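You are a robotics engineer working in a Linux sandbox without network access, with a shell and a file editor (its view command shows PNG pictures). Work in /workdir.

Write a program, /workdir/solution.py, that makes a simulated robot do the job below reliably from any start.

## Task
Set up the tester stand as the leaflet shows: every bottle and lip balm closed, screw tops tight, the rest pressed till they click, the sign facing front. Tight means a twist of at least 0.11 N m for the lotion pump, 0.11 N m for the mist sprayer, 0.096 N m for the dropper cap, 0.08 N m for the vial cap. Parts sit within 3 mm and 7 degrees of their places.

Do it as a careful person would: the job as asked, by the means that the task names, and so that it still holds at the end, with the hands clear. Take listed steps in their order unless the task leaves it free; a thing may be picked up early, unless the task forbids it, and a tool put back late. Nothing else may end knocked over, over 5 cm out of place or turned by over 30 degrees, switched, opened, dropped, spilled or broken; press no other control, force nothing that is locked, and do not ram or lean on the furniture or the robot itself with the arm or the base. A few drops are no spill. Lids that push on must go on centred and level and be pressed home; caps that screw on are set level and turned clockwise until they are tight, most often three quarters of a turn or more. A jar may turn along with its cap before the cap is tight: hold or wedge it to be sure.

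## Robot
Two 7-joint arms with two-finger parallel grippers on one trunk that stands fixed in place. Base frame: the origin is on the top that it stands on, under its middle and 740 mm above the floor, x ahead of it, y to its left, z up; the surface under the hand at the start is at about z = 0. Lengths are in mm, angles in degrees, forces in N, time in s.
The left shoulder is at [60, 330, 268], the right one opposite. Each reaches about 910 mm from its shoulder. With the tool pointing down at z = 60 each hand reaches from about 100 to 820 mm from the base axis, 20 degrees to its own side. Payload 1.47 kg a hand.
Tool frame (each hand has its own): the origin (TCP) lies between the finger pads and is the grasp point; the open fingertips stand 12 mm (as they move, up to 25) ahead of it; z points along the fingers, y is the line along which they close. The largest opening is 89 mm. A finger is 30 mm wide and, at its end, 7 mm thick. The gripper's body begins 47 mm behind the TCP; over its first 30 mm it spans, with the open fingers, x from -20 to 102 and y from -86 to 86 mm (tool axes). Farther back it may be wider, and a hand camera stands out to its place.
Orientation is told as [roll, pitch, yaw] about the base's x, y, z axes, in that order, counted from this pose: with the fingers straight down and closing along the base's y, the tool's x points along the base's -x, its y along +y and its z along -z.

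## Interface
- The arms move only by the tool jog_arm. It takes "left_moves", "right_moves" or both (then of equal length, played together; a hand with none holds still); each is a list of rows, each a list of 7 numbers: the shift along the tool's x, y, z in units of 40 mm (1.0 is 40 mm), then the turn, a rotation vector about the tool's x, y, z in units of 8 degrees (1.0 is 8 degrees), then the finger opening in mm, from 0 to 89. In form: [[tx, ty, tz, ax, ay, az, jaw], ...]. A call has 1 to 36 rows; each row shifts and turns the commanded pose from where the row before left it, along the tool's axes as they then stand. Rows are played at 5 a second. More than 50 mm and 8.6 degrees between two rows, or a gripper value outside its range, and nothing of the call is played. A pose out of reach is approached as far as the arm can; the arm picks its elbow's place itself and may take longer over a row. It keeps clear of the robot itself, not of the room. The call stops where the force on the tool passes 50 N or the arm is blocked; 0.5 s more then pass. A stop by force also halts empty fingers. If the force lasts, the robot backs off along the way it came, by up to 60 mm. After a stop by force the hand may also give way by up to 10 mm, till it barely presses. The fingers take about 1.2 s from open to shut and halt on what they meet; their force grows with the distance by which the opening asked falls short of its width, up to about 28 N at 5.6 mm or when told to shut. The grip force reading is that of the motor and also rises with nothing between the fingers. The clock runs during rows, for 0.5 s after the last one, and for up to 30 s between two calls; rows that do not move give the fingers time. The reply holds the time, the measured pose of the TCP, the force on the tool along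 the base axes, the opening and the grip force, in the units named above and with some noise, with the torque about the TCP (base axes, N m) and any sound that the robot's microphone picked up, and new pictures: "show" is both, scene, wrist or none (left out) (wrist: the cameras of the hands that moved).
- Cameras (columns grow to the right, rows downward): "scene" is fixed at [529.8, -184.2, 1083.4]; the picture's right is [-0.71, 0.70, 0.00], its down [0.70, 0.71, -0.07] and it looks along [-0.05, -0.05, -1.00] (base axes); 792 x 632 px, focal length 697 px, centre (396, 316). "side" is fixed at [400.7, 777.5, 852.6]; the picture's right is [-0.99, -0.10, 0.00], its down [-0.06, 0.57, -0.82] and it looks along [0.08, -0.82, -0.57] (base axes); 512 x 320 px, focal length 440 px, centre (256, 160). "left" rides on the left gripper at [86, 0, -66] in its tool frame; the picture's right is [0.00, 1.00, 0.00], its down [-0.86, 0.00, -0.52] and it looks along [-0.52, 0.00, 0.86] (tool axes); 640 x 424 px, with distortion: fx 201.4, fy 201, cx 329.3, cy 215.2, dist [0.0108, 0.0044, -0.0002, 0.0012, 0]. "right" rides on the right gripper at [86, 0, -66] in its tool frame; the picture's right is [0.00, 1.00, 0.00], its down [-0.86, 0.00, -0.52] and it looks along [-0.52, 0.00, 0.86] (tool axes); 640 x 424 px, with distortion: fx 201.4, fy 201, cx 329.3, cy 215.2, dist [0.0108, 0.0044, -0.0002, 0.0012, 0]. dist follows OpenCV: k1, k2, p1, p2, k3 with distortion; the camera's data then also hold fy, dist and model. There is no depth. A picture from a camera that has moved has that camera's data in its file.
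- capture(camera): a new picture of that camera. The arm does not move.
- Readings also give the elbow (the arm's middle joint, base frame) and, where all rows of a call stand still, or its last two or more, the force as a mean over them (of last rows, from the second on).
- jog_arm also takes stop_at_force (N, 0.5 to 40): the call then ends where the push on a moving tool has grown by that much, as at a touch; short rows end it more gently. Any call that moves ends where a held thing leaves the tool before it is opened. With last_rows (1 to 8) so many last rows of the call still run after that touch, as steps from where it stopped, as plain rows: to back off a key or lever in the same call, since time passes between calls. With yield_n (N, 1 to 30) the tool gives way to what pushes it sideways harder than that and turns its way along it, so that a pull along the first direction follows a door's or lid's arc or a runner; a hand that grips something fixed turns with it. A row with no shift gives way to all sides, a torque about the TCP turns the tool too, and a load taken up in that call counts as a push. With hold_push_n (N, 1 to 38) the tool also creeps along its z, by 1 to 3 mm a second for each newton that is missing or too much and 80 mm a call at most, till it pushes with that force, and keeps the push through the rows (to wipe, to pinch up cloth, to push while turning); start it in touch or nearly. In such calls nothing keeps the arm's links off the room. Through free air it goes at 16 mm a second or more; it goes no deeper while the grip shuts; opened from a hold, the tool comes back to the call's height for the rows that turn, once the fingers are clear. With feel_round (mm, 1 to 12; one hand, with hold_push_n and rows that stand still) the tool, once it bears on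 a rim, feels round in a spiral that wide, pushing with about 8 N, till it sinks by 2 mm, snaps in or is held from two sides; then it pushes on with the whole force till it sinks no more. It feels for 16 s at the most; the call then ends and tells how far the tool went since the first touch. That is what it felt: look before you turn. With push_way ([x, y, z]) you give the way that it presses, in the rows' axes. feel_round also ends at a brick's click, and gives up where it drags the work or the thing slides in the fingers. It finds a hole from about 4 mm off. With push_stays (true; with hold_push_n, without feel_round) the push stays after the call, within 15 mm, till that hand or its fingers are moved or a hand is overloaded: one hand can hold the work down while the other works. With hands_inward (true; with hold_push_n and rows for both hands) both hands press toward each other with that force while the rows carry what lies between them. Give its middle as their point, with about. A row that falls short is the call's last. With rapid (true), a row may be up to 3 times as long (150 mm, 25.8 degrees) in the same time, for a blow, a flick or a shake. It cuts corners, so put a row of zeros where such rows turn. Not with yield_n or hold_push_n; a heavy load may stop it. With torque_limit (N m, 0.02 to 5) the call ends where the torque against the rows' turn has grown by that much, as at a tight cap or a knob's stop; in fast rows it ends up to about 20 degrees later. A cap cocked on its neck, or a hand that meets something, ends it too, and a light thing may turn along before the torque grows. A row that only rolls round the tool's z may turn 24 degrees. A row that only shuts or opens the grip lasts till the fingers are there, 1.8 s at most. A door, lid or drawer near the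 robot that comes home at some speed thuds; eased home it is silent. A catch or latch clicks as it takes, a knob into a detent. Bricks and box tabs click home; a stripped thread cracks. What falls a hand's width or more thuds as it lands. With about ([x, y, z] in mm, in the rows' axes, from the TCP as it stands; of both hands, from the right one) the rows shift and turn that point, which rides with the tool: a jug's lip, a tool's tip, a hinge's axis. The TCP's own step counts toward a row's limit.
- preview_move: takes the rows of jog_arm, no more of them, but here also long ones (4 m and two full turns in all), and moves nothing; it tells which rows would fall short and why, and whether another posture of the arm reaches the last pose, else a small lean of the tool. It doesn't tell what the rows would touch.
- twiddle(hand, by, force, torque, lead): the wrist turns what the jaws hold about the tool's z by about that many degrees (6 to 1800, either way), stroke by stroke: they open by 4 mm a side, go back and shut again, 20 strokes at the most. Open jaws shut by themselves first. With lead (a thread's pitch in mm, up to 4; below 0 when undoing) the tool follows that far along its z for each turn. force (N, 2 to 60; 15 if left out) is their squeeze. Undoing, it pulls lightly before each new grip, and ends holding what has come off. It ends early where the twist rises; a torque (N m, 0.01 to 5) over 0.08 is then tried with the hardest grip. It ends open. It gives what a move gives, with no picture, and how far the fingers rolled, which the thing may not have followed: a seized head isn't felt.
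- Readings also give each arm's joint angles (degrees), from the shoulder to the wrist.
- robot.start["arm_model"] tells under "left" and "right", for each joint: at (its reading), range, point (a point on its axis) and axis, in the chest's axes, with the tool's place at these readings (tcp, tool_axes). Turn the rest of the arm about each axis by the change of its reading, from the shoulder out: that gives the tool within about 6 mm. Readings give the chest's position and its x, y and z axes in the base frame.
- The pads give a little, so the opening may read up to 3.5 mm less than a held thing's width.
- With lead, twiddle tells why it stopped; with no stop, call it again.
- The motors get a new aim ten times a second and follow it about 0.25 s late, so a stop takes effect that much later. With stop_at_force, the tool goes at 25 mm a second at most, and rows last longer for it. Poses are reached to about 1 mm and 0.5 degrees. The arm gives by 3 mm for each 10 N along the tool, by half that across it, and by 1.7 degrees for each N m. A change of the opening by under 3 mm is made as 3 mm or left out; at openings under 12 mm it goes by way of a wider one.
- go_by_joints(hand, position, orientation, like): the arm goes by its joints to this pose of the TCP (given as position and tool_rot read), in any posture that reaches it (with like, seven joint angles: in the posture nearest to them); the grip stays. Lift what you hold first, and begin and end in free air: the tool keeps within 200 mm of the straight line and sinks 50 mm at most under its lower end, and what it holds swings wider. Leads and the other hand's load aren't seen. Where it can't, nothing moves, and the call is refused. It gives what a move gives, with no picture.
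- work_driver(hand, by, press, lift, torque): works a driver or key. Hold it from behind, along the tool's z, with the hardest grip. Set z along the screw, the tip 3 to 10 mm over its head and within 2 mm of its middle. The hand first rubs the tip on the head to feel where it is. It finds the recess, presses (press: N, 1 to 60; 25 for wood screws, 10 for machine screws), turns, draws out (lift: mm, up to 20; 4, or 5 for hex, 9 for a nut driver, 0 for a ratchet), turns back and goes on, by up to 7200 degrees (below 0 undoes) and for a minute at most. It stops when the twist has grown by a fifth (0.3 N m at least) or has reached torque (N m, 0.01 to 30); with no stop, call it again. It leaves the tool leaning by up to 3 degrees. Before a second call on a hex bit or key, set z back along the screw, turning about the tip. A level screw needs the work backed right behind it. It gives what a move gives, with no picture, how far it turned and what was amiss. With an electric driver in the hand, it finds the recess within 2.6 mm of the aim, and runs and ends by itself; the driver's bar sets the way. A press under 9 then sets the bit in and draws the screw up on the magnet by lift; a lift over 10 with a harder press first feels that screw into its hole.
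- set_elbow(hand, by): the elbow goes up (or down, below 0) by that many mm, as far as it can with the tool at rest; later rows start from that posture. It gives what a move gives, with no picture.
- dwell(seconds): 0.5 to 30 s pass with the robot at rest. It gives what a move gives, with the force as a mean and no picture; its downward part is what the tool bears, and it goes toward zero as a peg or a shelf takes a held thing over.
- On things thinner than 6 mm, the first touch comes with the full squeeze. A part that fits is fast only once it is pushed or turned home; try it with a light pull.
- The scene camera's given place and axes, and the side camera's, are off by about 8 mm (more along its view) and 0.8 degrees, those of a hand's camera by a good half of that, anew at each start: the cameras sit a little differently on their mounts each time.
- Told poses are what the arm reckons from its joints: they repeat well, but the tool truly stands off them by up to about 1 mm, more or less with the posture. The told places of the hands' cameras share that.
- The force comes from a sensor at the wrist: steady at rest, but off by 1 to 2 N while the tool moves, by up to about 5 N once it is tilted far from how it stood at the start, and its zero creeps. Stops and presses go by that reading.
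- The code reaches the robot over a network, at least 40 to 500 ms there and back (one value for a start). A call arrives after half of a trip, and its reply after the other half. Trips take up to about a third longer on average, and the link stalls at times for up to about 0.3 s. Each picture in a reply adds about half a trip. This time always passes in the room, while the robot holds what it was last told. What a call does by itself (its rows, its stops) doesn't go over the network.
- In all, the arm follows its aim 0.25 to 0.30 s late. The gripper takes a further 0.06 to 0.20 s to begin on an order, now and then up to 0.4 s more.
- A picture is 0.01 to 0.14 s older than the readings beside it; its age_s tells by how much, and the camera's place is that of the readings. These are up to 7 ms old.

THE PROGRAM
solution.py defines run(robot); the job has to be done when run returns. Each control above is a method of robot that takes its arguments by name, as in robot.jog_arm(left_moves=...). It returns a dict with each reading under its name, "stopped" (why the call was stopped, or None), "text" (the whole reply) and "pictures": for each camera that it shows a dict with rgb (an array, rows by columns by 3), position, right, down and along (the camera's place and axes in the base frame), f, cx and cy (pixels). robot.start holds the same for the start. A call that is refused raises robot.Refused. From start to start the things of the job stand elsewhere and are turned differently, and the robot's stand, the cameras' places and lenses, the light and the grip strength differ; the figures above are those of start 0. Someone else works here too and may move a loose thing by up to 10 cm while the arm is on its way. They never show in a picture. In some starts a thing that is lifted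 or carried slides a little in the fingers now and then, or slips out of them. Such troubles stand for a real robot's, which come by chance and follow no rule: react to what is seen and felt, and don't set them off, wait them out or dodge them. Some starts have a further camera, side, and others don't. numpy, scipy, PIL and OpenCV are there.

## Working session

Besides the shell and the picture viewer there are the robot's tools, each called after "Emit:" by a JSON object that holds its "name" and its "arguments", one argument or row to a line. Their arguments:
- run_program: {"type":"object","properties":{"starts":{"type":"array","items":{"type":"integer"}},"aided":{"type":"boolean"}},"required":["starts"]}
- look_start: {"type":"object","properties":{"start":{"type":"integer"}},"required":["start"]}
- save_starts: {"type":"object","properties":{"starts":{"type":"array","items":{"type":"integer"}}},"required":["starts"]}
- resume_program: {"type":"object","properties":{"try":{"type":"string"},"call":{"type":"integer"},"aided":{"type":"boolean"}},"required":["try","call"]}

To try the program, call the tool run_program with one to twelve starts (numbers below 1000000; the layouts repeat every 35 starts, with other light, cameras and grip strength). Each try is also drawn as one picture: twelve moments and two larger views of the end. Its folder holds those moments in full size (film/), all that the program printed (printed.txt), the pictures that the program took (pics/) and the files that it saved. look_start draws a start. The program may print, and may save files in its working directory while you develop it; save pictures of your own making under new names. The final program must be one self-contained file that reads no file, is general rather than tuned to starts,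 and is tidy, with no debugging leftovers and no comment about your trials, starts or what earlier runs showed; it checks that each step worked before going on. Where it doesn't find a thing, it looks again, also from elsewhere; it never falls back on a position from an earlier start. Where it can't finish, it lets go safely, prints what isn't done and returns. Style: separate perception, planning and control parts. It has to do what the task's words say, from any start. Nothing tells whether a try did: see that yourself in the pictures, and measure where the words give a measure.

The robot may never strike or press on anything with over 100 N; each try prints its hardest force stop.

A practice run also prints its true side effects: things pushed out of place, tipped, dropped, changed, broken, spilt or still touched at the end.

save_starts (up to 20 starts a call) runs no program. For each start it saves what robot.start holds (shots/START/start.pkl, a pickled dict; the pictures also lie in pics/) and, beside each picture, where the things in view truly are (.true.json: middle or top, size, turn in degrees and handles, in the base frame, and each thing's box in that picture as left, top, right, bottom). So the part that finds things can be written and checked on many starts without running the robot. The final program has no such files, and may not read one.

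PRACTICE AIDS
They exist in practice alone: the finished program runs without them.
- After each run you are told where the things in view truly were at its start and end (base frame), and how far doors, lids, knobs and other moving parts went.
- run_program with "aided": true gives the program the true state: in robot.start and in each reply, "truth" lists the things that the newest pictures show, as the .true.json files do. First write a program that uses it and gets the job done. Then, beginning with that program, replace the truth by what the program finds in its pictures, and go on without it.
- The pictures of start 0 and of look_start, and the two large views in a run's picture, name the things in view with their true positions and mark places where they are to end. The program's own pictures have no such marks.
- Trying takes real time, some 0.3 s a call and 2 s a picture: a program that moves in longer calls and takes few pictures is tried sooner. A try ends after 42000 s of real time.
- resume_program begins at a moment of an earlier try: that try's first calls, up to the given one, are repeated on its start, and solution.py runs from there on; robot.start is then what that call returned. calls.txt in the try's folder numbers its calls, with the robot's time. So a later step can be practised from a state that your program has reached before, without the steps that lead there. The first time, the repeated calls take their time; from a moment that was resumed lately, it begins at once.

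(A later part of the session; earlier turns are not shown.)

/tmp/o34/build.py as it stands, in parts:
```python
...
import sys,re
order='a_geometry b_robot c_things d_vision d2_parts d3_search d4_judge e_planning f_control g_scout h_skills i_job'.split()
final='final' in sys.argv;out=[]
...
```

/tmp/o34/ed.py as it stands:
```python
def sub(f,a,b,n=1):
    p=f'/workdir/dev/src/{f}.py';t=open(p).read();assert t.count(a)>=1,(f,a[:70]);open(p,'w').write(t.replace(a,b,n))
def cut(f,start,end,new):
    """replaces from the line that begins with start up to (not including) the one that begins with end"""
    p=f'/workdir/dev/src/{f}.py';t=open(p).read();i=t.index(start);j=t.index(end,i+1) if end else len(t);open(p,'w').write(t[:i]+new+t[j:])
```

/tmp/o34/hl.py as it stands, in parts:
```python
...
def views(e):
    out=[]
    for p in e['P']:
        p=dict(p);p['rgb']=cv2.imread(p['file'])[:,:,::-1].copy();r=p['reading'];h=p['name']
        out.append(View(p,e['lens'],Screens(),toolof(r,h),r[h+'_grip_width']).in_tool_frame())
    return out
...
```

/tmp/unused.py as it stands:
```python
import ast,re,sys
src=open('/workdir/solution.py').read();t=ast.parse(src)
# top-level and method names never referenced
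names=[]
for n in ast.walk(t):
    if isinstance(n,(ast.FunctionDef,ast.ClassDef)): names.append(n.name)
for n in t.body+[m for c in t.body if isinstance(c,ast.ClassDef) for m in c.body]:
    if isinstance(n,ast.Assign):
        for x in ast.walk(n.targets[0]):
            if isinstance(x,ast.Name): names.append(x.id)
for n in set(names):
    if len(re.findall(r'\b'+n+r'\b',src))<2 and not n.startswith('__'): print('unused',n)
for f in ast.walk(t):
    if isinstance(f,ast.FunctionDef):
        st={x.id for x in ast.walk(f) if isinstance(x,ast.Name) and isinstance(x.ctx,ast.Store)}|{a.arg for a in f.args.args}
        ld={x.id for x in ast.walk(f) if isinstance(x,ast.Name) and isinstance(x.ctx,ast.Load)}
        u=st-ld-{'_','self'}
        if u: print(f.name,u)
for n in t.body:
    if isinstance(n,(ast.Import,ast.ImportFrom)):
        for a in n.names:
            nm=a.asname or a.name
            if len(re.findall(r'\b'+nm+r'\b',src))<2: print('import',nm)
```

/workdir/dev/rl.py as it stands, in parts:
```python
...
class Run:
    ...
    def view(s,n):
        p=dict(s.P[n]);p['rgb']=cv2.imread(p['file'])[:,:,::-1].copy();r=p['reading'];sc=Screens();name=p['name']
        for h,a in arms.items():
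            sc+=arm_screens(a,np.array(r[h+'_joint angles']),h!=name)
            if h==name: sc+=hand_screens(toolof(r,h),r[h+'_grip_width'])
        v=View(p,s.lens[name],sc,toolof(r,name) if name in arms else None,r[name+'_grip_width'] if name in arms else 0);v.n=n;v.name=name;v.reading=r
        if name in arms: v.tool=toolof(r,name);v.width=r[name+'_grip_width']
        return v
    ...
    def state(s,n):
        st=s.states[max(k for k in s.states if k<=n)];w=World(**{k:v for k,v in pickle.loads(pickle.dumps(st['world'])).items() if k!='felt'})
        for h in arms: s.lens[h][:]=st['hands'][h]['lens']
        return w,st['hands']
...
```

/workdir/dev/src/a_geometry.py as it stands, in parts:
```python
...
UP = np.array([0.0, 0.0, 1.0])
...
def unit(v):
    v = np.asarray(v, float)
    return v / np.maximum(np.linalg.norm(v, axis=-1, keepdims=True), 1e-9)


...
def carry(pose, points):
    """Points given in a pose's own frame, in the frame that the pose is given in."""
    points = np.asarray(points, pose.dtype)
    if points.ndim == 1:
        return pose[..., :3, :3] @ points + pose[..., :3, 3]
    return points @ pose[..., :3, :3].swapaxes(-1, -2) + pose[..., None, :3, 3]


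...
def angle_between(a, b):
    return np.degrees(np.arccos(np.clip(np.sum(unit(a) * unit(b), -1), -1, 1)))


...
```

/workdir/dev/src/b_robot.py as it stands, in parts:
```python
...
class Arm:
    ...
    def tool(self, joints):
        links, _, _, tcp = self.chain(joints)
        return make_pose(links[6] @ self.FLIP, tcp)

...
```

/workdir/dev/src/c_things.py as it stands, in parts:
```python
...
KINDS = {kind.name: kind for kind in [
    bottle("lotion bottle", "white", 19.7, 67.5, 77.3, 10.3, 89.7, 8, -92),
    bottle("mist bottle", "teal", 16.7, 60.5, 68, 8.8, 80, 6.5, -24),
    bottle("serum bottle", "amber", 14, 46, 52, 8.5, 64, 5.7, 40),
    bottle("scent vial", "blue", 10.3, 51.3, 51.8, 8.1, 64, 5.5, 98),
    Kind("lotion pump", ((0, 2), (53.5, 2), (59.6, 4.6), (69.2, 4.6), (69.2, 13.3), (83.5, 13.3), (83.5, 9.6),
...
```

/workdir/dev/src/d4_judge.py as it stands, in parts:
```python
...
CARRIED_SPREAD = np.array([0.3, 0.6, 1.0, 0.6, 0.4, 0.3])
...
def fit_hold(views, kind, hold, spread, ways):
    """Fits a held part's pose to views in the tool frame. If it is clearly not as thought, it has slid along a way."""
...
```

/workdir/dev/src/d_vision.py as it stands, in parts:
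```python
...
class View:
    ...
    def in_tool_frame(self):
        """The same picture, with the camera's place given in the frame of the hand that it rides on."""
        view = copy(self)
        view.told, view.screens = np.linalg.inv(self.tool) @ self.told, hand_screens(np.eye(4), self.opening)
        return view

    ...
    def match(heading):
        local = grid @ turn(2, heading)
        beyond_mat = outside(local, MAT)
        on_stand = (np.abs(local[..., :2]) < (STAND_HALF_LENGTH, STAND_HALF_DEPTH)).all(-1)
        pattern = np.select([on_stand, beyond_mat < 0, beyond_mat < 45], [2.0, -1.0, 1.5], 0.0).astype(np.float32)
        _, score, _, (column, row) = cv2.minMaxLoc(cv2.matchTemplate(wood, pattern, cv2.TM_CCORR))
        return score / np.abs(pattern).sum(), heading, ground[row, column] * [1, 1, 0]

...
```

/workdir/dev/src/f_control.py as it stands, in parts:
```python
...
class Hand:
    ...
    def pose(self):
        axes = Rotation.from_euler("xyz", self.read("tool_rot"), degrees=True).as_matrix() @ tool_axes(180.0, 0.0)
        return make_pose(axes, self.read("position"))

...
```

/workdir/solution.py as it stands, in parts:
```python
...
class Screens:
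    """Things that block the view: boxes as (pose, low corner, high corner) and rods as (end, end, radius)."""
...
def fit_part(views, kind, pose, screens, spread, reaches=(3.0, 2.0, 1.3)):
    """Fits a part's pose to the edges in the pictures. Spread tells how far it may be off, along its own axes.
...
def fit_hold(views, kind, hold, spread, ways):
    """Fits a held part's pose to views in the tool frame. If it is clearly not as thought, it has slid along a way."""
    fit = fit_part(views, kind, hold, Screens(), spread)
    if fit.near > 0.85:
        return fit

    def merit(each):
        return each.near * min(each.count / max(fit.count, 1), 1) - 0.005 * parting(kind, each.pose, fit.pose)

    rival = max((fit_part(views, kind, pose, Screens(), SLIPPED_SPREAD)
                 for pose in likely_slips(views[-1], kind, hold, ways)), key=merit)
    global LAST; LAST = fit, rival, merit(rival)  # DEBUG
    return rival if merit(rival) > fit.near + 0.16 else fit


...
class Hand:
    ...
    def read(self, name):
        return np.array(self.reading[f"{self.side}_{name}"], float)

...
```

```bash
cd /workdir/dev; cat rl.py; grep -n "HOLD" -B3 /workdir/runs/040_start37/out.txt | sed -n 1,40p
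```

```text
"""Development only: views of a full run, with the log."""
from harness import *
from i_job import *
from mont import mont
from ds import draw,arms
def toolof(r,h='right'): return make_pose(Rotation.from_euler("xyz",r[h+'_tool_rot'],degrees=True).as_matrix()@tool_axes(180.,0.),r[h+'_position'])
class Run:
    def __init__(s,run,keep=None):
        import glob
        s.dir=sorted(glob.glob(f'/workdir/runs/{run}*'))[0];s.lens={c:np.zeros(10) for c in('left','right','scene','side')};s.P={}
        fh=open(s.dir+'/pics.pkl','rb');files=sorted(glob.glob(s.dir+'/pics/*.png'),key=lambda x:int(x.split('/')[-1].split('_')[0]));by={};s.states={}
        for x in files: by.setdefault(x.split('_')[-1][:-4],[]).append(x)
        while True:
            try: e=pickle.load(fh)
            except EOFError: break
            if e[0]=='pic' and by.get(e[2]):
                _,n,c,p,r=e;p.update(n=n,name=c,reading=r,file=by[c].pop(0))
                if n: s.P[n]=p
            if e[0]=='state': s.states[e[1]]=e[2]
        s.log=open(s.dir+'/out.txt').read().split('\n');s.ns=sorted(s.P)
    def view(s,n):
        p=dict(s.P[n]);p['rgb']=cv2.imread(p['file'])[:,:,::-1].copy();r=p['reading'];sc=Screens();name=p['name']
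        for h,a in arms.items():
            sc+=arm_screens(a,np.array(r[h+'_joint angles']),h!=name)
            if h==name: sc+=hand_screens(toolof(r,h),r[h+'_grip_width'])
        v=View(p,s.lens[name],sc,toolof(r,name) if name in arms else None,r[name+'_grip_width'] if name in arms else 0);v.n=n;v.name=name;v.reading=r
        if name in arms: v.tool=toolof(r,name);v.width=r[name+'_grip_width']
        return v
    def before(s,word,count=1):
        """[(log line, picture numbers just before it)]"""
        out=[];pics=[]
        for l in s.log:
            m=re.match(r'#(\d+) pic',l)
            if m: pics.append(int(m.group(1)))
            elif l.startswith(word): out.append((l,pics[-count:]))
        return out
    def state(s,n):
        st=s.states[max(k for k in s.states if k<=n)];w=World(**{k:v for k,v in pickle.loads(pickle.dumps(st['world'])).items() if k!='felt'})
        for h in arms: s.lens[h][:]=st['hands'][h]['lens']
        return w,st['hands']
def seen_outline(v,k,pose,sp=1.5):
    p,_=part_outline(k,pose,v.eye,sp);return carry(pose,p)
def show(ims,cols,scale=1): mont(ims,cols,'/workdir/pics/m.png',scale)
51-#43 88s R jog1  p[589.6,-526.5,76.6] r[0,0,0] F[-0.4,-0.5,1.0] M[-0.020,-0.040,0.000] w38.8 g28 
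52-#44 89s R jog4  p[589.3,-526.3,188.0] r[0,0,0] F[-0.2,-0.1,-1.6] M[0.020,-0.020,-0.010] w38.8 g28 
53-#45 pic right
54:HOLD 0.87 n182 d0.56 [-0.6  0.2 -0.1] 0.5
55-#46 90s R go_by_j dq1 q[8,10,-18,108,3,63,159]  p[569.1,-408.8,213.3] r[-0,0,10] F[-0.3,-0.3,-1.0] M[0.050,-0.030,-0.020] w38.8 g28 
56-#47 pic right
57:HOLD 0.92 n201 d0.34 [0.  0.7 0.2] 0.3
--
59-#49 pic right
60-#50 96s R jog2 {'stop_at_force': 10.0} p[604.7,-403.7,128.9] r[0,0,10] F[-0.2,0.1,-1.0] M[-0.010,-0.030,0.000] w38.8 g28 
61-#51 pic right
62:HOLD 0.97 n404 d0.32 [ 0.1 -0.1  0.2] 0.3
--
90-#70 127s R jog1  p[640.8,-575.5,69.4] r[1,-0,-160] F[0.0,-0.6,0.2] M[0.060,0.010,-0.010] w32.8 g28 
91-#71 129s R jog4  p[641.0,-575.6,171.3] r[1,-0,-160] F[0.3,-0.3,-0.7] M[0.030,0.050,-0.010] w32.8 g27 
92-#72 pic right
93:HOLD 0.99 n164 d0.53 [-0.5 -0.3 -0.1] 0.3
94-#73 131s R go_by_j dq4 q[24,0,-28,122,0,58,-14]  p[520.8,-359.9,196.5] r[0,0,-170] F[-0.1,-0.1,-0.8] M[0.010,-0.010,-0.010] w32.8 g28 
95-#74 pic right
96:HOLD 0.99 n160 d0.34 [-0.   0.2  0.4] 0.0
--
98-#76 pic right
99-#77 136s R jog2 {'stop_at_force': 10.0} p[503.3,-363.5,137.1] r[0,0,-170] F[-0.1,0.4,-0.6] M[-0.060,-0.020,-0.020] w32.8 g28 
100-#78 pic right
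101:HOLD 0.98 n325 d0.33 [-0.  -0.3  0.1] 0.0
--
131-#99 171s R jog1  p[746.7,-665.6,31.5] r[0,14,139] F[0.3,0.3,0.7] M[0.020,0.100,-0.020] w27.6 g28 
132-#100 172s R jog3  p[746.8,-664.7,92.9] r[0,15,139] F[0.3,0.0,0.0] M[0.010,0.060,-0.010] w27.6 g27 
133-#101 pic right
134:HOLD 0.93 n114 d0.64 [-0.2 -0.2  0.2] 0.2
135-#102 174s R go_by_j dq0 q[-6,45,-29,61,11,40,33]  p[782.0,-669.9,302.8] r[-14,38,116] F[0.5,-0.2,-0.3] M[0.050,0.090,-0.020] w27.6 g28 
136-#103 175s R go_by_j dq1 q[28,41,-52,106,24,45,58]  p[598.7,-544.2,88.9] r[-0,15,90] F[0.2,0.0,-0.5] M[-0.010,0.030,-0.020] w27.6 g28 
137-#104 pic right
138:HOLD 0.94 n116 d0.30 [-0.2  0.2  0.1] 0.1
--
162-#124 207s R jog1  p[598.9,-563.7,38.7] r[0,-15,90] F[-0.1,-0.1,0.0] M[0.020,-0.030,-0.020] w27.6 g28 
163-#125 208s R jog2  p[598.8,-563.8,89.4] r[0,-15,90] F[-0.3,-0.4,-0.8] M[0.060,-0.030,-0.020] w27.6 g28 
164-#126 pic right
165:HOLD 0.98 n118 d0.72 [0.1 0.2 0.3] 0.4
--
```

```bash
cd /workdir/dev; cat > thold3.py <<'EOF'
"""Development only: two-view holds, joint against last view alone."""
from rl import *
import glob
for d in sorted(sum([glob.glob(f'/workdir/runs/{a}*') for a in sys.argv[1:]],[])):
    r=Run(d.split('/')[-1]);tot=0
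    pics=[];since=0
    for i,l in enumerate(r.log):
        m=re.match(r'#(\d+) pic',l)
        if m: pics.append(int(m.group(1)));since+=1
        elif l.startswith(('SIGHT','SEATED','STAND','STEP','PLAN')): since=0
        elif l.startswith('HOLD'):
            two=since>=2;since=0
            if not two: continue
            tot+=1
            if float(l[5:9])>0.85: continue
            p=pics[-2:]
            w,h=r.state(p[0]);vs=[r.view(x) for x in p];hh=h[vs[0].name]
            if not hh.get('held') or hh.get('hold') is None: continue
            k=KINDS[hh['held']] if isinstance(hh['held'],str) else KINDS[hh['held'].name]
            down=unit(-UP@vs[-1].tool[:3,:3]*[1,0,1]);ax=hh['hold'][:3,2]
            vs=[v.in_tool_frame() for v in vs];out=[]
            for use in (vs,vs[:1],vs[1:]):
                fit=fit_hold(use,k,hh['hold'],CARRIED_SPREAD,[down])
                m=carry(fit.pose,UP*k.middle)-carry(hh['hold'],UP*k.middle)
                out.append(f'{fit.near:.2f} {np.round(m,1)} {angle_between(fit.pose[:3,2],ax):.0f}')
            nxt=[x[:34] for x in r.log[i:i+14] if x.startswith(('INSERT','Trouble'))][:1]
            print(d[-11:],p[1],k.name,' | '.join(out),nxt,flush=True)
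    print(d[-11:],tot)
EOF
timeout 560 python thold3.py 040 2>&1 | cut -c1-200
```

```text
040_start36 20
040_start37 134 serum bottle 0.80 [ 0.1 -0.1  0. ] 0 | 0.79 [ 0. -0.  0.] 0 | 0.99 [-3.5 -0.2  1.2] 3 ['INSERT serum bottle gap 3.6 foot 3']
040_start37 20
040_start39 739 yellow tube 0.84 [-0.2 -0.2  0.6] 0 | 0.88 [-0.2 -0.2  0.7] 0 | 0.81 [-0.1  0.3  0.3] 0 ['INSERT yellow tube gap -1.4 foot 1']
040_start39 980 purple cap 0.84 [-0.   0.1 -0.1] 0 | 0.94 [0.  0.1 0.1] 0 | 0.95 [-0.  -0.  -0.7] 0 ['INSERT purple cap gap -0.6 foot 62']
040_start39 20
040_start43 143 scent vial 0.78 [-0.2  0.1  0.2] 0 | 0.77 [-0.1  0.1  0.3] 0 | 0.84 [-0.1  0.1  0.1] 0 ['INSERT scent vial gap -0.2 foot 33']
040_start43 269 mist sprayer 0.85 [ 0.1  0.1 -0.5] 0 | 0.90 [ 0.1  0.1 -0.4] 0 | 0.87 [ 0.2  0.2 -1.1] 0 ['INSERT mist sprayer gap -1.4 foot ']
040_start43 583 slim cover 0.82 [-0.9  0.2 -0.2] 0 | 0.91 [-1.3  0.3 -0.4] 0 | 0.88 [-0.9  0.2 -0.1] 0 ['INSERT slim cover gap 4.6 foot 122']
040_start43 765 green tube 0.83 [-0.2 -0.1 -0.2] 0 | 0.82 [-0.1 -0.1 -0.1] 0 | 0.84 [-0.2 -0.2 -0.3] 0 ['INSERT green tube gap -0.5 foot 15']
040_start43 826 pink cap 0.83 [-0.  -0.2  0.1] 0 | 0.95 [ 0.  -0.2  0.2] 0 | 0.96 [-0.   0.2 -0.6] 0 ['INSERT pink cap gap -0.8 foot 62.7']
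040_start43 957 purple cap 0.82 [-0.1 -0.3  0.5] 0 | 0.87 [ 0.  -0.7 -0.2] 0 | 0.95 [-0.1 -0.2  0.5] 0 ['INSERT purple cap gap 9.2 foot 72.']
040_start43 20
040_start58 77 mist bottle 0.74 [ 0.  -0.1 -0.4] 0 | 0.89 [ 0.2 -0.5  1. ] 0 | 0.92 [ 0.  -0.  -0.5] 0 ['INSERT mist bottle gap 0.5 foot 33']
040_start58 107 serum bottle 0.85 [-0.  -0.1 -0.3] 0 | 0.91 [-0.   0.1  0.5] 0 | 0.94 [-0.1 -0.1 -0.3] 0 ['INSERT serum bottle gap 14.1 foot ']
040_start58 321 dropper cap 0.84 [0.3 0.4 0. ] 0 | 0.89 [1.  0.4 0. ] 0 | 0.91 [-0.2  0.6 -0. ] 0 ['INSERT dropper cap gap -0.1 foot 4']
040_start58 750 purple tube 0.83 [ 0.  -0.3  0. ] 0 | 0.89 [ 0.  -0.3  0.1] 0 | 0.82 [ 0.  -0.3 -0. ] 0 ['INSERT purple tube gap -0.8 foot 1']
040_start58 20
040_start60 84 mist bottle 0.96 [-0.4  0.3 20.2] 2 | 0.98 [ 0.   0.1 19.7] 1 | 0.98 [-0.   0.1 19. ] 1 []
040_start60 21
040_start61 192 scent vial 0.84 [ 0.1  0.1 -0. ] 0 | 0.98 [ 0.1  0.1 -0. ] 0 | 0.99 [-5.3 -0.   0.9] 2 ['INSERT scent vial gap 15.8 foot 49']
040_start61 2068 sign 0.75 [-0.3 -0.4  0.2] 0 | 0.97 [-0.1 -0.4  0. ] 0 | 0.97 [-0.2  0.8  0.3] 0 ['INSERT sign gap 0.4 foot 33.1 [ 0.']
040_start61 18
040_start62 786 green tube 0.84 [-0.  -0.1  0.2] 0 | 0.85 [-0.2 -0.  -0.1] 0 | 0.91 [ 0.1 -0.2  0.4] 0 ['INSERT green tube gap -0.0 foot 15']
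040_start62 20
040_start63 20
040_start64 346 dropper cap 0.84 [-0.2 -0.1 -0. ] 0 | 0.88 [-0.6 -0.2  0.1] 0 | 0.85 [-0.1  0.   0. ] 0 ['INSERT dropper cap gap -0.7 foot 4']
040_start64 907 yellow cap 0.79 [-0.4 -0.4 -0. ] 0 | 1.00 [-0.8 -0.7 -0. ] 3 | 1.00 [-0.3 -0.7 -0.2] 3 ['INSERT yellow cap gap 0.4 foot 64.']
040_start64 1036 sign 0.72 [-0.1 -0.4 -0.2] 0 | 0.79 [-0.1 -0.4 -0.2] 0 | 0.93 [-0.1 -0.4 -0.3] 0 ['INSERT sign gap -0.0 foot 32.6 [ 1']
040_start64 21
```

```bash
cd /workdir/dev; cp -r src old/src_040b; python - <<'EOF'
from ed import *
sub('d4_judge','''    """Fits a held part's pose to views in the tool frame. If it is clearly not as thought, it has slid along a way."""
    fit = fit_part(views, kind, hold, Screens(), spread)
    if fit.near > 0.85:
        return fit
''','''    """Fits a held part's pose to views in the tool frame. If it is clearly not as thought, it has slid along a way.

    Where the views do not agree, the last one counts.
    """
    fit = fit_part(views, kind, hold, Screens(), spread)
    if fit.near > 0.85:
        return fit
    if len(views) > 1:
        return fit_hold(views[-1:], kind, hold, spread, ways)
''')
EOF
python build.py final; awk 'length>120' /workdir/solution.py | wc -l; python /tmp/unused.py; grep -c DEBUG /workdir/solution.py; grep -n "print(" /workdir/solution.py; python -c "
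import ast;ast.parse(open('/workdir/solution.py').read())"; timeout 300 python dryjob.py 1 3 2>&1 | tail -5
```

```text
3378 lines
0
0
2669:                print(f"A view is left out: {trouble}.")
3314:                print(f"Putting down: {trouble}.")
3330:                print(f"Putting down: {trouble}.")
3342:            print(f"Trouble: {trouble}.")
3356:                print(f"Trouble: {trouble}.")
3375:        print(f"Giving up: {trouble}.")
3378:    print("Not done: " + ", ".join(undone) + "." if undone else "The stand is set up.")
3 84s undone [] staged ['slim cover', 'lotion pump', 'roller insert', 'wide cover'] dear ['roller insert 23.4', 'wide cover 20.6', 'vial cap 20.4'] {'!!!': 1} []
```

Emit:
{"name": "run_program", "arguments": {
  "starts": [65,66,67,68,69,70,71,72,73,74]
}}

```text
start 65: the program ran to its end; ended at 1912 s after 1132 calls; force stops 0; side effects: none; picture: runs/041_start65/film.png
truly, at the start (base frame, mm): lotion bottle middle [601.0, -543.0, 53.0], turned -142.0 degrees; mist bottle middle [670.0, -587.0, 48.0], turned -102.0 degrees; serum bottle middle [747.0, -679.0, 14.0], turned 45.0 degrees; scent vial middle [618.0, -229.0, 40.0], turned 18.0 degrees; lip balm tube middle [706.0, -363.0, 38.0], turned -53.0 degrees; lip balm tube middle [726.0, -334.0, 38.0], turned 99.0 degrees; lip balm tube middle [649.0, -294.0, 38.0], turned -104.0 degrees; lip balm tube middle [721.0, -397.0, 38.0], turned 178.0 degrees; header sign middle [431.0, -417.0, 63.0], turned 135.0 degrees; lotion pump middle [166.0, -173.0, 14.0], turned -29.0 degrees; wide clear cover middle [287.0, -283.0, 22.0], turned 149.0 degrees; mist sprayer middle [274.0, -218.0, 60.0], turned 135.0 degrees; slim clear cover middle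 [231.0, -78.0, 14.0], turned 154.0 degrees; dropper cap middle [295.0, -1.0, 11.0], turned 89.0 degrees; roller insert middle [386.0, -117.0, 15.0], turned -73.0 degrees; vial cap middle [382.0, -52.0, 19.0], turned 96.0 degrees
truly, at the end (base frame, mm): lotion bottle middle [569.0, -410.0, 79.0], turned -145.0 degrees; mist bottle middle [521.0, -361.0, 74.0], turned -66.0 degrees; serum bottle middle [477.0, -315.0, 66.0], turned -129.0 degrees; scent vial middle [435.0, -275.0, 66.0], turned -28.0 degrees; lip balm tube middle [611.0, -365.0, 46.0], turned 114.0 degrees; lip balm tube middle [567.0, -323.0, 46.0], turned 49.0 degrees; lip balm tube middle [526.0, -280.0, 46.0], turned -104.0 degrees; lip balm tube middle [484.0, -238.0, 46.0], turned 151.0 degrees; header sign middle [474.0, -375.0, 89.0], turned 135.0 degrees; lotion pump middle [569.0, -410.0, 97.0], turned -129.0 degrees; wide clear cover middle [569.0, -410.0, 141.0], turned 90.0 degrees; mist sprayer middle [521.0, -361.0, 92.0], turned -159.0 degrees; slim clear cover middle [521.0, -361.0, 131.0], turned 148.0 degrees; dropper cap middle [477.0, -315.0, 85.0], turned 56.0 degrees; vial cap middle [435.0, -275.0, 101.0], turned 40.0 degrees; balm cap middle [611.0, -365.0, 71.0], turned 55.0 degrees
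Trouble: the serum bottle slipped out of the fingers.
Trouble: the slim cover is no longer as it was.
Trouble: no way is found to bring the yellow cap to its place.
Trouble: no way is found to bring the yellow cap to its place.
Trouble: no way is found to bring the yellow cap to its place.
Trouble: no way is found to bring the yellow cap to its place.
Trouble: no way is found to bring the yellow cap to its place.
Trouble: no way is found to bring the yellow cap to its place.
Trouble: no way is found to bring the yellow cap to its place.
Trouble: no way is found to bring the yellow cap to its place.
Not done: yellow cap.

start 66: the program ran to its end; ended at 1715 s after 1016 calls; force stops 0; side effects: none; picture: runs/041_start66/film.png
truly, at the start (base frame, mm): lotion bottle middle [555.0, -491.0, 53.0], turned 135.0 degrees; mist bottle middle [605.0, -541.0, 48.0], turned 135.0 degrees; serum bottle middle [647.0, -583.0, 40.0], turned 135.0 degrees; scent vial middle [648.0, -455.0, 40.0], turned -11.0 degrees; lip balm tube middle [769.0, -505.0, 38.0], turned 128.0 degrees; lip balm tube middle [540.0, -541.0, 38.0], turned 142.0 degrees; lip balm tube middle [720.0, -413.0, 38.0], turned 22.0 degrees; lip balm tube middle [689.0, -321.0, 38.0], turned 76.0 degrees; header sign middle [396.0, -382.0, 63.0], turned 135.0 degrees; lotion pump middle [281.0, -59.0, 22.0], turned -6.0 degrees; wide clear cover middle [313.0, 65.0, 14.0], turned -41.0 degrees; mist sprayer middle [239.0, -182.0, 60.0], turned 135.0 degrees; slim clear cover middle [419.0, -89.0, 19.0], turned -16.0 degrees; dropper cap middle [173.0, -80.0, 12.0], turned 52.0 degrees; roller insert middle [214.0, -201.0, 16.0], turned 32.0 degrees; vial cap middle [231.0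, -268.0, 11.0], turned -137.0 degrees
truly, at the end (base frame, mm): lotion bottle middle [538.0, -375.0, 79.0], turned 146.0 degrees; mist bottle middle [490.0, -327.0, 74.0], turned 153.0 degrees; serum bottle middle [446.0, -281.0, 66.0], turned -164.0 degrees; scent vial middle [404.0, -239.0, 66.0], turned -13.0 degrees; lip balm tube middle [580.0, -330.0, 46.0], turned 27.0 degrees; lip balm tube middle [538.0, -288.0, 46.0], turned -9.0 degrees; lip balm tube middle [496.0, -246.0, 46.0], turned -19.0 degrees; lip balm tube middle [453.0, -204.0, 46.0], turned 85.0 degrees; header sign middle [443.0, -340.0, 89.0], turned 135.0 degrees; lotion pump middle [538.0, -375.0, 97.0], turned 74.0 degrees; wide clear cover middle [538.0, -375.0, 141.0], turned -97.0 degrees; mist sprayer middle [490.0, -327.0, 92.0], turned 124.0 degrees; slim clear cover middle [490.0, -327.0, 131.0], turned 71.0 degrees; dropper cap middle [446.0, -281.0, 85.0], turned 114.0 degrees; roller insert middle [404.0, -239.0, 101.0], turned 57.0 degrees; vial cap middle [404.0, -239.0, 101.0], turned 77.0 degrees
The stand is set up.

start 67: the program ran to its end; ended at 1990 s after 1063 calls; force stops 0; side effects: none; picture: runs/041_start67/film.png
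truly, at the start (base frame, mm): lotion bottle middle [591.0, -527.0, 53.0], turned 135.0 degrees; mist bottle middle [656.0, -575.0, 48.0], turned -50.0 degrees; serum bottle middle [683.0, -618.0, 40.0], turned 135.0 degrees; scent vial middle [603.0, -662.0, 10.0], turned -49.0 degrees; lip balm tube middle [650.0, -255.0, 38.0], turned -104.0 degrees; lip balm tube middle [798.0, -547.0, 38.0], turned -97.0 degrees; lip balm tube middle [666.0, -343.0, 38.0], turned 122.0 degrees; lip balm tube middle [513.0, -544.0, 30.0], turned -134.0 degrees; header sign middle [432.0, -417.0, 63.0], turned 135.0 degrees; lotion pump middle [243.0, -73.0, 14.0], turned -127.0 degrees; wide clear cover middle [425.0, -115.0, 22.0], turned -14.0 degrees; mist sprayer middle [274.0, -218.0, 60.0], turned 135.0 degrees; slim clear cover middle [284.0, -317.0, 11.0], turned -45.0 degrees; dropper cap middle [138.0, -130.0, 12.0], turned 170.0 degrees; roller insert middle [281.0, 18.0, 8.0], turned 98.0 degrees; vial cap middle [83.0, -182.0, 11.0], turned 176.0 degrees
truly, at the end (base frame, mm): lotion bottle middle [570.0, -409.0, 79.0], turned 125.0 degrees; mist bottle middle [522.0, -361.0, 74.0], turned -56.0 degrees; serum bottle middle [477.0, -315.0, 66.0], turned 154.0 degrees; scent vial middle [436.0, -274.0, 66.0], turned -91.0 degrees; lip balm tube middle [612.0, -365.0, 46.0], turned -134.0 degrees; lip balm tube middle [569.0, -322.0, 46.0], turned 163.0 degrees; lip balm tube middle [527.0, -281.0, 46.0], turned 112.0 degrees; lip balm tube middle [484.0, -237.0, 46.0], turned -153.0 degrees; header sign middle [475.0, -375.0, 89.0], turned 135.0 degrees; lotion pump middle [570.0, -409.0, 97.0], turned 94.0 degrees; wide clear cover middle [570.0, -409.0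, 141.0], turned -29.0 degrees; mist sprayer middle [522.0, -361.0, 92.0], turned 145.0 degrees; slim clear cover middle [522.0, -361.0, 131.0], turned 46.0 degrees; dropper cap middle [477.0, -315.0, 85.0], turned 94.0 degrees; vial cap middle [436.0, -274.0, 101.0], turned 79.0 degrees; balm cap middle [612.0, -365.0, 71.0], turned -107.0 degrees
Trouble: the right arm was stopped on its way (stopped (right hand): the held thing left the tool; the commanded pose is now the measured one).
Putting down: the roller insert slipped out of the fingers.
Trouble: the slim cover is held upside down.
The stand is set up.

start 68: the program ran to its end; ended at 1639 s after 983 calls; force stops 0; side effects: none; picture: runs/041_start68/film.png
truly, at the start (base frame, mm): lotion bottle middle [591.0, -527.0, 53.0], turned 135.0 degrees; mist bottle middle [640.0, -576.0, 48.0], turned 135.0 degrees; serum bottle middle [683.0, -618.0, 40.0], turned 135.0 degrees; scent vial middle [785.0, -442.0, 40.0], turned -136.0 degrees; lip balm tube middle [798.0, -489.0, 38.0], turned -158.0 degrees; lip balm tube middle [803.0, -536.0, 38.0], turned 121.0 degrees; lip balm tube middle [738.0, -637.0, 30.0], turned -126.0 degrees; lip balm tube middle [570.0, -219.0, 38.0], turned 121.0 degrees; header sign middle [432.0, -417.0, 63.0], turned 135.0 degrees; lotion pump middle [345.0, -19.0, 22.0], turned -71.0 degrees; wide clear cover middle [308.0, -303.0, 22.0], turned 55.0 degrees; mist sprayer middle [274.0, -218.0, 60.0], turned 135.0 degrees; slim clear cover middle [219.0, -77.0, 11.0], turned 15.0 degrees; dropper cap middle [363.0, -214.0, 20.0], turned -132.0 degrees; roller insert middle [492.0, -107.0, 16.0], turned 170.0 degrees; vial cap middle [434.0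, -88.0, 19.0], turned -77.0 degrees
truly, at the end (base frame, mm): lotion bottle middle [571.0, -409.0, 79.0], turned 133.0 degrees; mist bottle middle [522.0, -361.0, 74.0], turned 124.0 degrees; serum bottle middle [476.0, -315.0, 66.0], turned 136.0 degrees; scent vial middle [436.0, -274.0, 66.0], turned 169.0 degrees; lip balm tube middle [611.0, -365.0, 46.0], turned 101.0 degrees; lip balm tube middle [569.0, -322.0, 46.0], turned 21.0 degrees; lip balm tube middle [527.0, -280.0, 46.0], turned 112.0 degrees; lip balm tube middle [484.0, -237.0, 46.0], turned 121.0 degrees; header sign middle [475.0, -375.0, 89.0], turned 135.0 degrees; lotion pump middle [571.0, -409.0, 97.0], turned 121.0 degrees; wide clear cover middle [571.0, -409.0, 141.0], turned 48.0 degrees; mist sprayer middle [522.0, -361.0, 92.0], turned 162.0 degrees; slim clear cover middle [522.0, -361.0, 131.0], turned 69.0 degrees; dropper cap middle [476.0, -315.0, 85.0], turned -173.0 degrees; roller insert middle [436.0, -274.0, 101.0], turned 37.0 degrees; vial cap middle [436.0, -274.0, 101.0], turned 93.0 degrees
The stand is set up.

start 69: the program ran to its end; ended at 2202 s after 1153 calls; force stops 0; side effects: none; picture: runs/041_start69/film.png
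truly, at the start (base frame, mm): lotion bottle middle [591.0, -527.0, 53.0], turned 135.0 degrees; mist bottle middle [617.0, -577.0, 48.0], turned 46.0 degrees; serum bottle middle [683.0, -618.0, 40.0], turned 135.0 degrees; scent vial middle [629.0, -287.0, 40.0], turned 78.0 degrees; lip balm tube middle [724.0, -652.0, 30.0], turned 102.0 degrees; lip balm tube middle [755.0, -623.0, 30.0], turned 147.0 degrees; lip balm tube middle [661.0, -470.0, 38.0], turned 20.0 degrees; lip balm tube middle [808.0, -482.0, 38.0], turned 110.0 degrees; header sign middle [432.0, -417.0, 63.0], turned 135.0 degrees; lotion pump middle [211.0, -292.0, 13.0], turned -168.0 degrees; wide clear cover middle [158.0, -163.0, 14.0], turned -60.0 degrees; mist sprayer middle [274.0, -218.0, 60.0], turned 135.0 degrees; slim clear cover middle [251.0, -99.0, 18.0], turned -150.0 degrees; dropper cap middle [178.0, -252.0, 11.0], turned -171.0 degrees; roller insert middle [204.0, -73.0, 7.0], turned 130.0 degrees; vial cap middle [402.0, -143.0, 19.0], turned 137.0 degrees
truly, at the end (base frame, mm): lotion bottle middle [570.0, -408.0, 79.0], turned 122.0 degrees; mist bottle middle [522.0, -359.0, 74.0], turned 101.0 degrees; serum bottle middle [478.0, -315.0, 66.0], turned 125.0 degrees; scent vial middle [437.0, -274.0, 66.0], turned 60.0 degrees; lip balm tube middle [612.0, -364.0, 46.0], turned -27.0 degrees; lip balm tube middle [569.0, -322.0, 46.0], turned 10.0 degrees; lip balm tube middle [527.0, -279.0, 46.0], turned 40.0 degrees; lip balm tube middle [484.0, -237.0, 46.0], turned -21.0 degrees; header sign middle [475.0, -374.0, 89.0], turned 135.0 degrees; lotion pump middle [570.0, -408.0, 97.0], turned -78.0 degrees; wide clear cover middle [570.0, -408.0,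 141.0], turned 160.0 degrees; mist sprayer middle [522.0, -359.0, 92.0], turned 107.0 degrees; slim clear cover middle [522.0, -359.0, 131.0], turned 46.0 degrees; dropper cap middle [478.0, -315.0, 85.0], turned -88.0 degrees; roller insert middle [437.0, -274.0, 101.0], turned 32.0 degrees; vial cap middle [437.0, -274.0, 101.0], turned 96.0 degrees
Trouble: there is no room for the fingers at the wide cover.
Trouble: the vial cap is no longer as it was.
Trouble: the right arm was stopped on its way (stopped (right hand): the held thing left the tool; the commanded pose is now the measured one).
Putting down: the pink cap slipped out of the fingers.
Trouble: the pink cap slipped out of the fingers.
The stand is set up.

start 70: the program ran to its end; ended at 1673 s after 994 calls; force stops 0; side effects: none; picture: runs/041_start70/film.png
truly, at the start (base frame, mm): lotion bottle middle [591.0, -527.0, 53.0], turned 135.0 degrees; mist bottle middle [640.0, -576.0, 48.0], turned 135.0 degrees; serum bottle middle [683.0, -618.0, 40.0], turned 135.0 degrees; scent vial middle [615.0, -215.0, 40.0], turned 170.0 degrees; lip balm tube middle [682.0, -350.0, 38.0], turned 8.0 degrees; lip balm tube middle [753.0, -531.0, 38.0], turned -63.0 degrees; lip balm tube middle [737.0, -584.0, 38.0], turned -96.0 degrees; lip balm tube middle [627.0, -259.0, 38.0], turned -117.0 degrees; header sign middle [432.0, -417.0, 63.0], turned 135.0 degrees; lotion pump middle [358.0, -106.0, 22.0], turned -116.0 degrees; wide clear cover middle [436.0, -153.0, 22.0], turned 108.0 degrees; mist sprayer middle [274.0, -218.0, 60.0], turned 135.0 degrees; slim clear cover middle [156.0, -156.0, 11.0], turned -116.0 degrees; dropper cap middle [350.0, -261.0,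 20.0], turned -123.0 degrees; roller insert middle [279.0, -16.0, 8.0], turned -61.0 degrees; vial cap middle [339.0, -51.0, 19.0], turned 75.0 degrees
truly, at the end (base frame, mm): lotion bottle middle [570.0, -409.0, 79.0], turned 129.0 degrees; mist bottle middle [523.0, -361.0, 74.0], turned 124.0 degrees; serum bottle middle [476.0, -315.0, 66.0], turned 157.0 degrees; scent vial middle [436.0, -275.0, 66.0], turned 103.0 degrees; lip balm tube middle [612.0, -365.0, 46.0], turned -2.0 degrees; lip balm tube middle [569.0, -322.0, 46.0], turned -164.0 degrees; lip balm tube middle [527.0, -280.0, 46.0], turned 177.0 degrees; lip balm tube middle [485.0, -238.0, 46.0], turned -116.0 degrees; header sign middle [475.0, -375.0, 89.0], turned 135.0 degrees; lotion pump middle [570.0, -409.0, 97.0], turned 75.0 degrees; wide clear cover middle [570.0, -409.0, 141.0], turned 63.0 degrees; mist sprayer middle [523.0, -361.0, 92.0], turned 172.0 degrees; slim clear cover middle [523.0, -361.0, 131.0], turned 82.0 degrees; dropper cap middle [476.0, -315.0, 85.0], turned 82.0 degrees; roller insert middle [436.0, -275.0, 101.0], turned 86.0 degrees; vial cap middle [436.0, -275.0, 101.0], turned 118.0 degrees
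The stand is set up.

start 71: the program ran to its end; ended at 1806 s after 1082 calls; force stops 0; side effects: none; picture: runs/041_start71/film.png
truly, at the start (base frame, mm): lotion bottle middle [572.0, -481.0, 53.0], turned 48.0 degrees; mist bottle middle [605.0, -541.0, 48.0], turned 135.0 degrees; serum bottle middle [647.0, -583.0, 40.0], turned 135.0 degrees; scent vial middle [668.0, -475.0, 40.0], turned 114.0 degrees; lip balm tube middle [549.0, -530.0, 38.0], turned -104.0 degrees; lip balm tube middle [714.0, -407.0, 38.0], turned -67.0 degrees; lip balm tube middle [703.0, -564.0, 38.0], turned 72.0 degrees; lip balm tube middle [553.0, -609.0, 8.0], turned -46.0 degrees; header sign middle [396.0, -382.0, 63.0], turned 135.0 degrees; lotion pump middle [385.0, -3.0, 22.0], turned -147.0 degrees; wide clear cover middle [417.0, -101.0, 22.0], turned 180.0 degrees; mist sprayer middle [239.0, -182.0, 60.0], turned 135.0 degrees; slim clear cover middle [295.0, 59.0, 11.0], turned 150.0 degrees; dropper cap middle [112.0, -154.0, 12.0], turned -102.0 degrees; roller insert middle [165.0, -122.0, 15.0], turned -119.0 degrees; vial cap middle [166.0, -6.0, 11.0], turned 112.0 degrees
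truly, at the end (base frame, mm): lotion bottle middle [535.0, -373.0, 79.0], turned 32.0 degrees; mist bottle middle [487.0, -325.0, 74.0], turned 134.0 degrees; serum bottle middle [442.0, -279.0, 66.0], turned -169.0 degrees; scent vial middle [401.0, -239.0, 66.0], turned 116.0 degrees; lip balm tube middle [577.0, -330.0, 46.0], turned -86.0 degrees; lip balm tube middle [534.0, -287.0, 46.0], turned -116.0 degrees; lip balm tube middle [492.0, -244.0, 46.0], turned 63.0 degrees; lip balm tube middle [449.0, -202.0, 46.0], turned 56.0 degrees; header sign middle [440.0, -340.0, 89.0], turned 135.0 degrees; lotion pump middle [535.0, -373.0, 97.0], turned 77.0 degrees; wide clear cover middle [535.0, -373.0, 141.0], turned 122.0 degrees; mist sprayer middle [487.0, -325.0, 92.0], turned 172.0 degrees; slim clear cover middle [487.0, -325.0, 131.0], turned 68.0 degrees; dropper cap middle [442.0, -279.0, 85.0], turned -99.0 degrees; roller insert middle [401.0, -239.0, 101.0], turned 70.0 degrees; vial cap middle [401.0, -239.0, 101.0], turned 95.0 degrees
Trouble: the lotion bottle slipped out of the fingers.
Trouble: the right arm was stopped on its way (stopped (right hand): the held thing left the tool; the commanded pose is now the measured one).
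Putting down: the dropper cap slipped out of the fingers.
The stand is set up.

start 72: the program ran to its end; ended at 3198 s after 2163 calls; force stops 0; side effects: none; picture: runs/041_start72/film.png
truly, at the start (base frame, mm): lotion bottle middle [591.0, -527.0, 53.0], turned 135.0 degrees; mist bottle middle [640.0, -576.0, 48.0], turned 135.0 degrees; serum bottle middle [752.0, -669.0, 14.0], turned -131.0 degrees; scent vial middle [725.0, -341.0, 40.0], turned -158.0 degrees; lip balm tube middle [790.0, -427.0, 38.0], turned -138.0 degrees; lip balm tube middle [678.0, -540.0, 38.0], turned 177.0 degrees; lip balm tube middle [651.0, -631.0, 38.0], turned 179.0 degrees; lip balm tube middle [676.0, -663.0, 38.0], turned -127.0 degrees; header sign middle [432.0, -417.0, 63.0], turned 135.0 degrees; lotion pump middle [299.0, -148.0, 22.0], turned 25.0 degrees; wide clear cover middle [458.0, -99.0, 22.0], turned 171.0 degrees; mist sprayer middle [274.0, -218.0, 60.0], turned 135.0 degrees; slim clear cover middle [373.0, -186.0, 19.0], turned -134.0 degrees; dropper cap middle [352.0, -44.0, 20.0], turned -82.0 degrees; roller insert middle [166.0, -149.0, 8.0], turned -14.0 degrees; vial cap middle [336.0, 49.0, 11.0], turned 147.0 degrees
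truly, at the end (base frame, mm): lotion bottle middle [569.0, -410.0, 79.0], turned 139.0 degrees; mist bottle middle [521.0, -360.0, 74.0], turned 112.0 degrees; serum bottle middle [477.0, -315.0, 66.0], turned 119.0 degrees; scent vial middle [436.0, -274.0, 66.0], turned 177.0 degrees; lip balm tube middle [612.0, -365.0, 46.0], turned 121.0 degrees; lip balm tube middle [569.0, -323.0, 46.0], turned 146.0 degrees; lip balm tube middle [527.0, -280.0, 46.0], turned 129.0 degrees; lip balm tube middle [484.0, -237.0, 46.0], turned -68.0 degrees; header sign middle [394.0, -455.0, 13.0], turned 138.0 degrees; lotion pump middle [569.0, -410.0, 97.0], turned 41.0 degrees; wide clear cover middle [569.0, -410.0, 141.0], turned 122.0 degrees; mist sprayer middle [521.0, -360.0, 92.0], turned 77.0 degrees; slim clear cover middle [521.0, -360.0, 131.0], turned 83.0 degrees; dropper cap middle [477.0, -315.0, 85.0], turned -37.0 degrees; roller insert middle [436.0, -274.0, 101.0], turned 95.0 degrees; vial cap middle [436.0, -274.0, 101.0], turned 108.0 degrees
Trouble: the sign slipped out of the fingers.
Trouble: the sign is not to be found.
Trouble: the sign is not to be found.
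Trouble: the sign is not to be found.
Trouble: the sign is not to be found.
Trouble: the sign is not to be found.
Trouble: the sign is not to be found.
Trouble: the sign is not to be found.
Not done: sign.

start 73: the program ran to its end; ended at 2422 s after 1193 calls; force stops 0; side effects: none; picture: runs/041_start73/film.png
truly, at the start (base frame, mm): lotion bottle middle [591.0, -513.0, 53.0], turned 64.0 degrees; mist bottle middle [640.0, -576.0, 48.0], turned 135.0 degrees; serum bottle middle [683.0, -618.0, 40.0], turned 135.0 degrees; scent vial middle [680.0, -287.0, 40.0], turned -40.0 degrees; lip balm tube middle [785.0, -490.0, 38.0], turned 141.0 degrees; lip balm tube middle [509.0, -505.0, 38.0], turned 83.0 degrees; lip balm tube middle [784.0, -541.0, 38.0], turned -19.0 degrees; lip balm tube middle [798.0, -400.0, 38.0], turned 156.0 degrees; header sign middle [432.0, -417.0, 63.0], turned 135.0 degrees; lotion pump middle [151.0, -186.0, 14.0], turned -84.0 degrees; wide clear cover middle [312.0, -244.0, 22.0], turned 58.0 degrees; mist sprayer middle [274.0, -218.0, 60.0], turned 135.0 degrees; slim clear cover middle [337.0, -19.0, 19.0], turned 95.0 degrees; dropper cap middle [456.0, -68.0, 20.0], turned -17.0 degrees; roller insert middle [236.0, -191.0, 16.0], turned 40.0 degrees; vial cap middle [250.0, -304.0, 11.0], turned 3.0 degrees
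truly, at the end (base frame, mm): lotion bottle middle [570.0, -409.0, 79.0], turned 44.0 degrees; mist bottle middle [523.0, -360.0, 74.0], turned 112.0 degrees; serum bottle middle [478.0, -315.0, 66.0], turned 155.0 degrees; scent vial middle [436.0, -274.0, 66.0], turned -57.0 degrees; lip balm tube middle [611.0, -364.0, 46.0], turned 53.0 degrees; lip balm tube middle [568.0, -322.0, 46.0], turned -7.0 degrees; lip balm tube middle [526.0, -280.0, 46.0], turned -158.0 degrees; lip balm tube middle [484.0, -237.0, 46.0], turned 55.0 degrees; header sign middle [475.0, -375.0, 89.0], turned 135.0 degrees; lotion pump middle [570.0, -409.0, 97.0], turned 113.0 degrees; wide clear cover middle [570.0, -409.0, 141.0], turned -39.0 degrees; mist sprayer middle [523.0, -360.0, 92.0], turned -149.0 degrees; slim clear cover middle [523.0, -360.0, 131.0], turned 80.0 degrees; dropper cap middle [478.0, -315.0, 85.0], turned 168.0 degrees; roller insert middle [436.0, -274.0, 101.0], turned 20.0 degrees; vial cap middle [436.0, -274.0, 101.0], turned 92.0 degrees
Trouble: no way is found to bring the wide cover to its place.
The stand is set up.

start 74: the program ran to its end; ended at 2026 s after 985 calls; force stops 0; side effects: none; picture: runs/041_start74/film.png
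truly, at the start (base frame, mm): lotion bottle middle [568.0, -521.0, 53.0], turned 78.0 degrees; mist bottle middle [640.0, -576.0, 48.0], turned 135.0 degrees; serum bottle middle [704.0, -648.0, 40.0], turned -51.0 degrees; scent vial middle [682.0, -476.0, 40.0], turned -150.0 degrees; lip balm tube middle [600.0, -207.0, 38.0], turned 133.0 degrees; lip balm tube middle [756.0, -587.0, 38.0], turned -126.0 degrees; lip balm tube middle [652.0, -531.0, 38.0], turned -114.0 degrees; lip balm tube middle [696.0, -592.0, 38.0], turned -53.0 degrees; header sign middle [432.0, -417.0, 63.0], turned 135.0 degrees; lotion pump middle [212.0, -253.0, 22.0], turned -128.0 degrees; wide clear cover middle [344.0, 1.0, 22.0], turned 116.0 degrees; mist sprayer middle [274.0, -218.0, 60.0], turned 135.0 degrees; slim clear cover middle [416.0, -26.0, 19.0], turned -85.0 degrees; dropper cap middle [470.0, -126.0, 20.0], turned -56.0 degrees; roller insert middle [345.0, -155.0, 16.0], turned 56.0 degrees; vial cap middle [195.0, -182.0, 19.0], turned 13.0 degrees
truly, at the end (base frame, mm): lotion bottle middle [571.0, -409.0, 79.0], turned 84.0 degrees; mist bottle middle [523.0, -361.0, 74.0], turned 112.0 degrees; serum bottle middle [478.0, -316.0, 66.0], turned -64.0 degrees; scent vial middle [436.0, -274.0, 66.0], turned -163.0 degrees; lip balm tube middle [611.0, -365.0, 46.0], turned -116.0 degrees; lip balm tube middle [570.0, -323.0, 46.0], turned 124.0 degrees; lip balm tube middle [527.0, -280.0, 46.0], turned -94.0 degrees; lip balm tube middle [485.0, -238.0, 46.0], turned -84.0 degrees; header sign middle [475.0, -376.0, 89.0], turned 135.0 degrees; lotion pump middle [571.0, -409.0, 97.0], turned 128.0 degrees; wide clear cover middle [571.0, -409.0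, 141.0], turned 110.0 degrees; mist sprayer middle [523.0, -361.0, 92.0], turned 170.0 degrees; slim clear cover middle [523.0, -361.0, 131.0], turned 58.0 degrees; dropper cap middle [478.0, -316.0, 85.0], turned 113.0 degrees; roller insert middle [436.0, -274.0, 101.0], turned -1.0 degrees; vial cap middle [436.0, -274.0, 101.0], turned 35.0 degrees
The stand is set up.
```

```bash
cd /workdir/runs; ls 041_start65 041_start72; ls 041_start65/pics | wc -l; ls 041_start65/film; head -c 600 041_start65/calls.txt
```

```text
041_start65:
calls.txt
film
film.png
pics
printed.txt
solution.py

041_start72:
calls.txt
film
film.png
pics
printed.txt
solution.py
544
00_0s.png
01_75s.png
02_116s.png
03_185s.png
04_300s.png
05_472s.png
06_657s.png
07_900s.png
08_1113s.png
09_1367s.png
10_1601s.png
11_1912s.png
1 4.9 s go_by_joints
2 5.0 s capture
3 6.3 s go_by_joints
4 6.4 s capture
5 8.1 s go_by_joints
6 8.2 s capture
7 10.4 s go_by_joints
8 11.5 s go_by_joints
9 13.6 s go_by_joints
10 15.8 s go_by_joints
11 15.9 s capture
12 18.2 s go_by_joints
13 18.4 s capture
14 20.2 s go_by_joints
15 20.3 s capture
16 22.4 s go_by_joints
17 22.5 s capture
18 23.9 s go_by_joints
19 24.0 s capture
20 56.6 s go_by_joints
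21 56.7 s capture
22 58.7 s go_by_joints
23 59.6 s go_by_joints
24 59.7 s capture
25 62.6 s go_by_joints
26 64.6 s go_by_joints
27 64.7 s capture
28 67.4 s go_by_joints
29 68.5 s go_by_joints
30 
```

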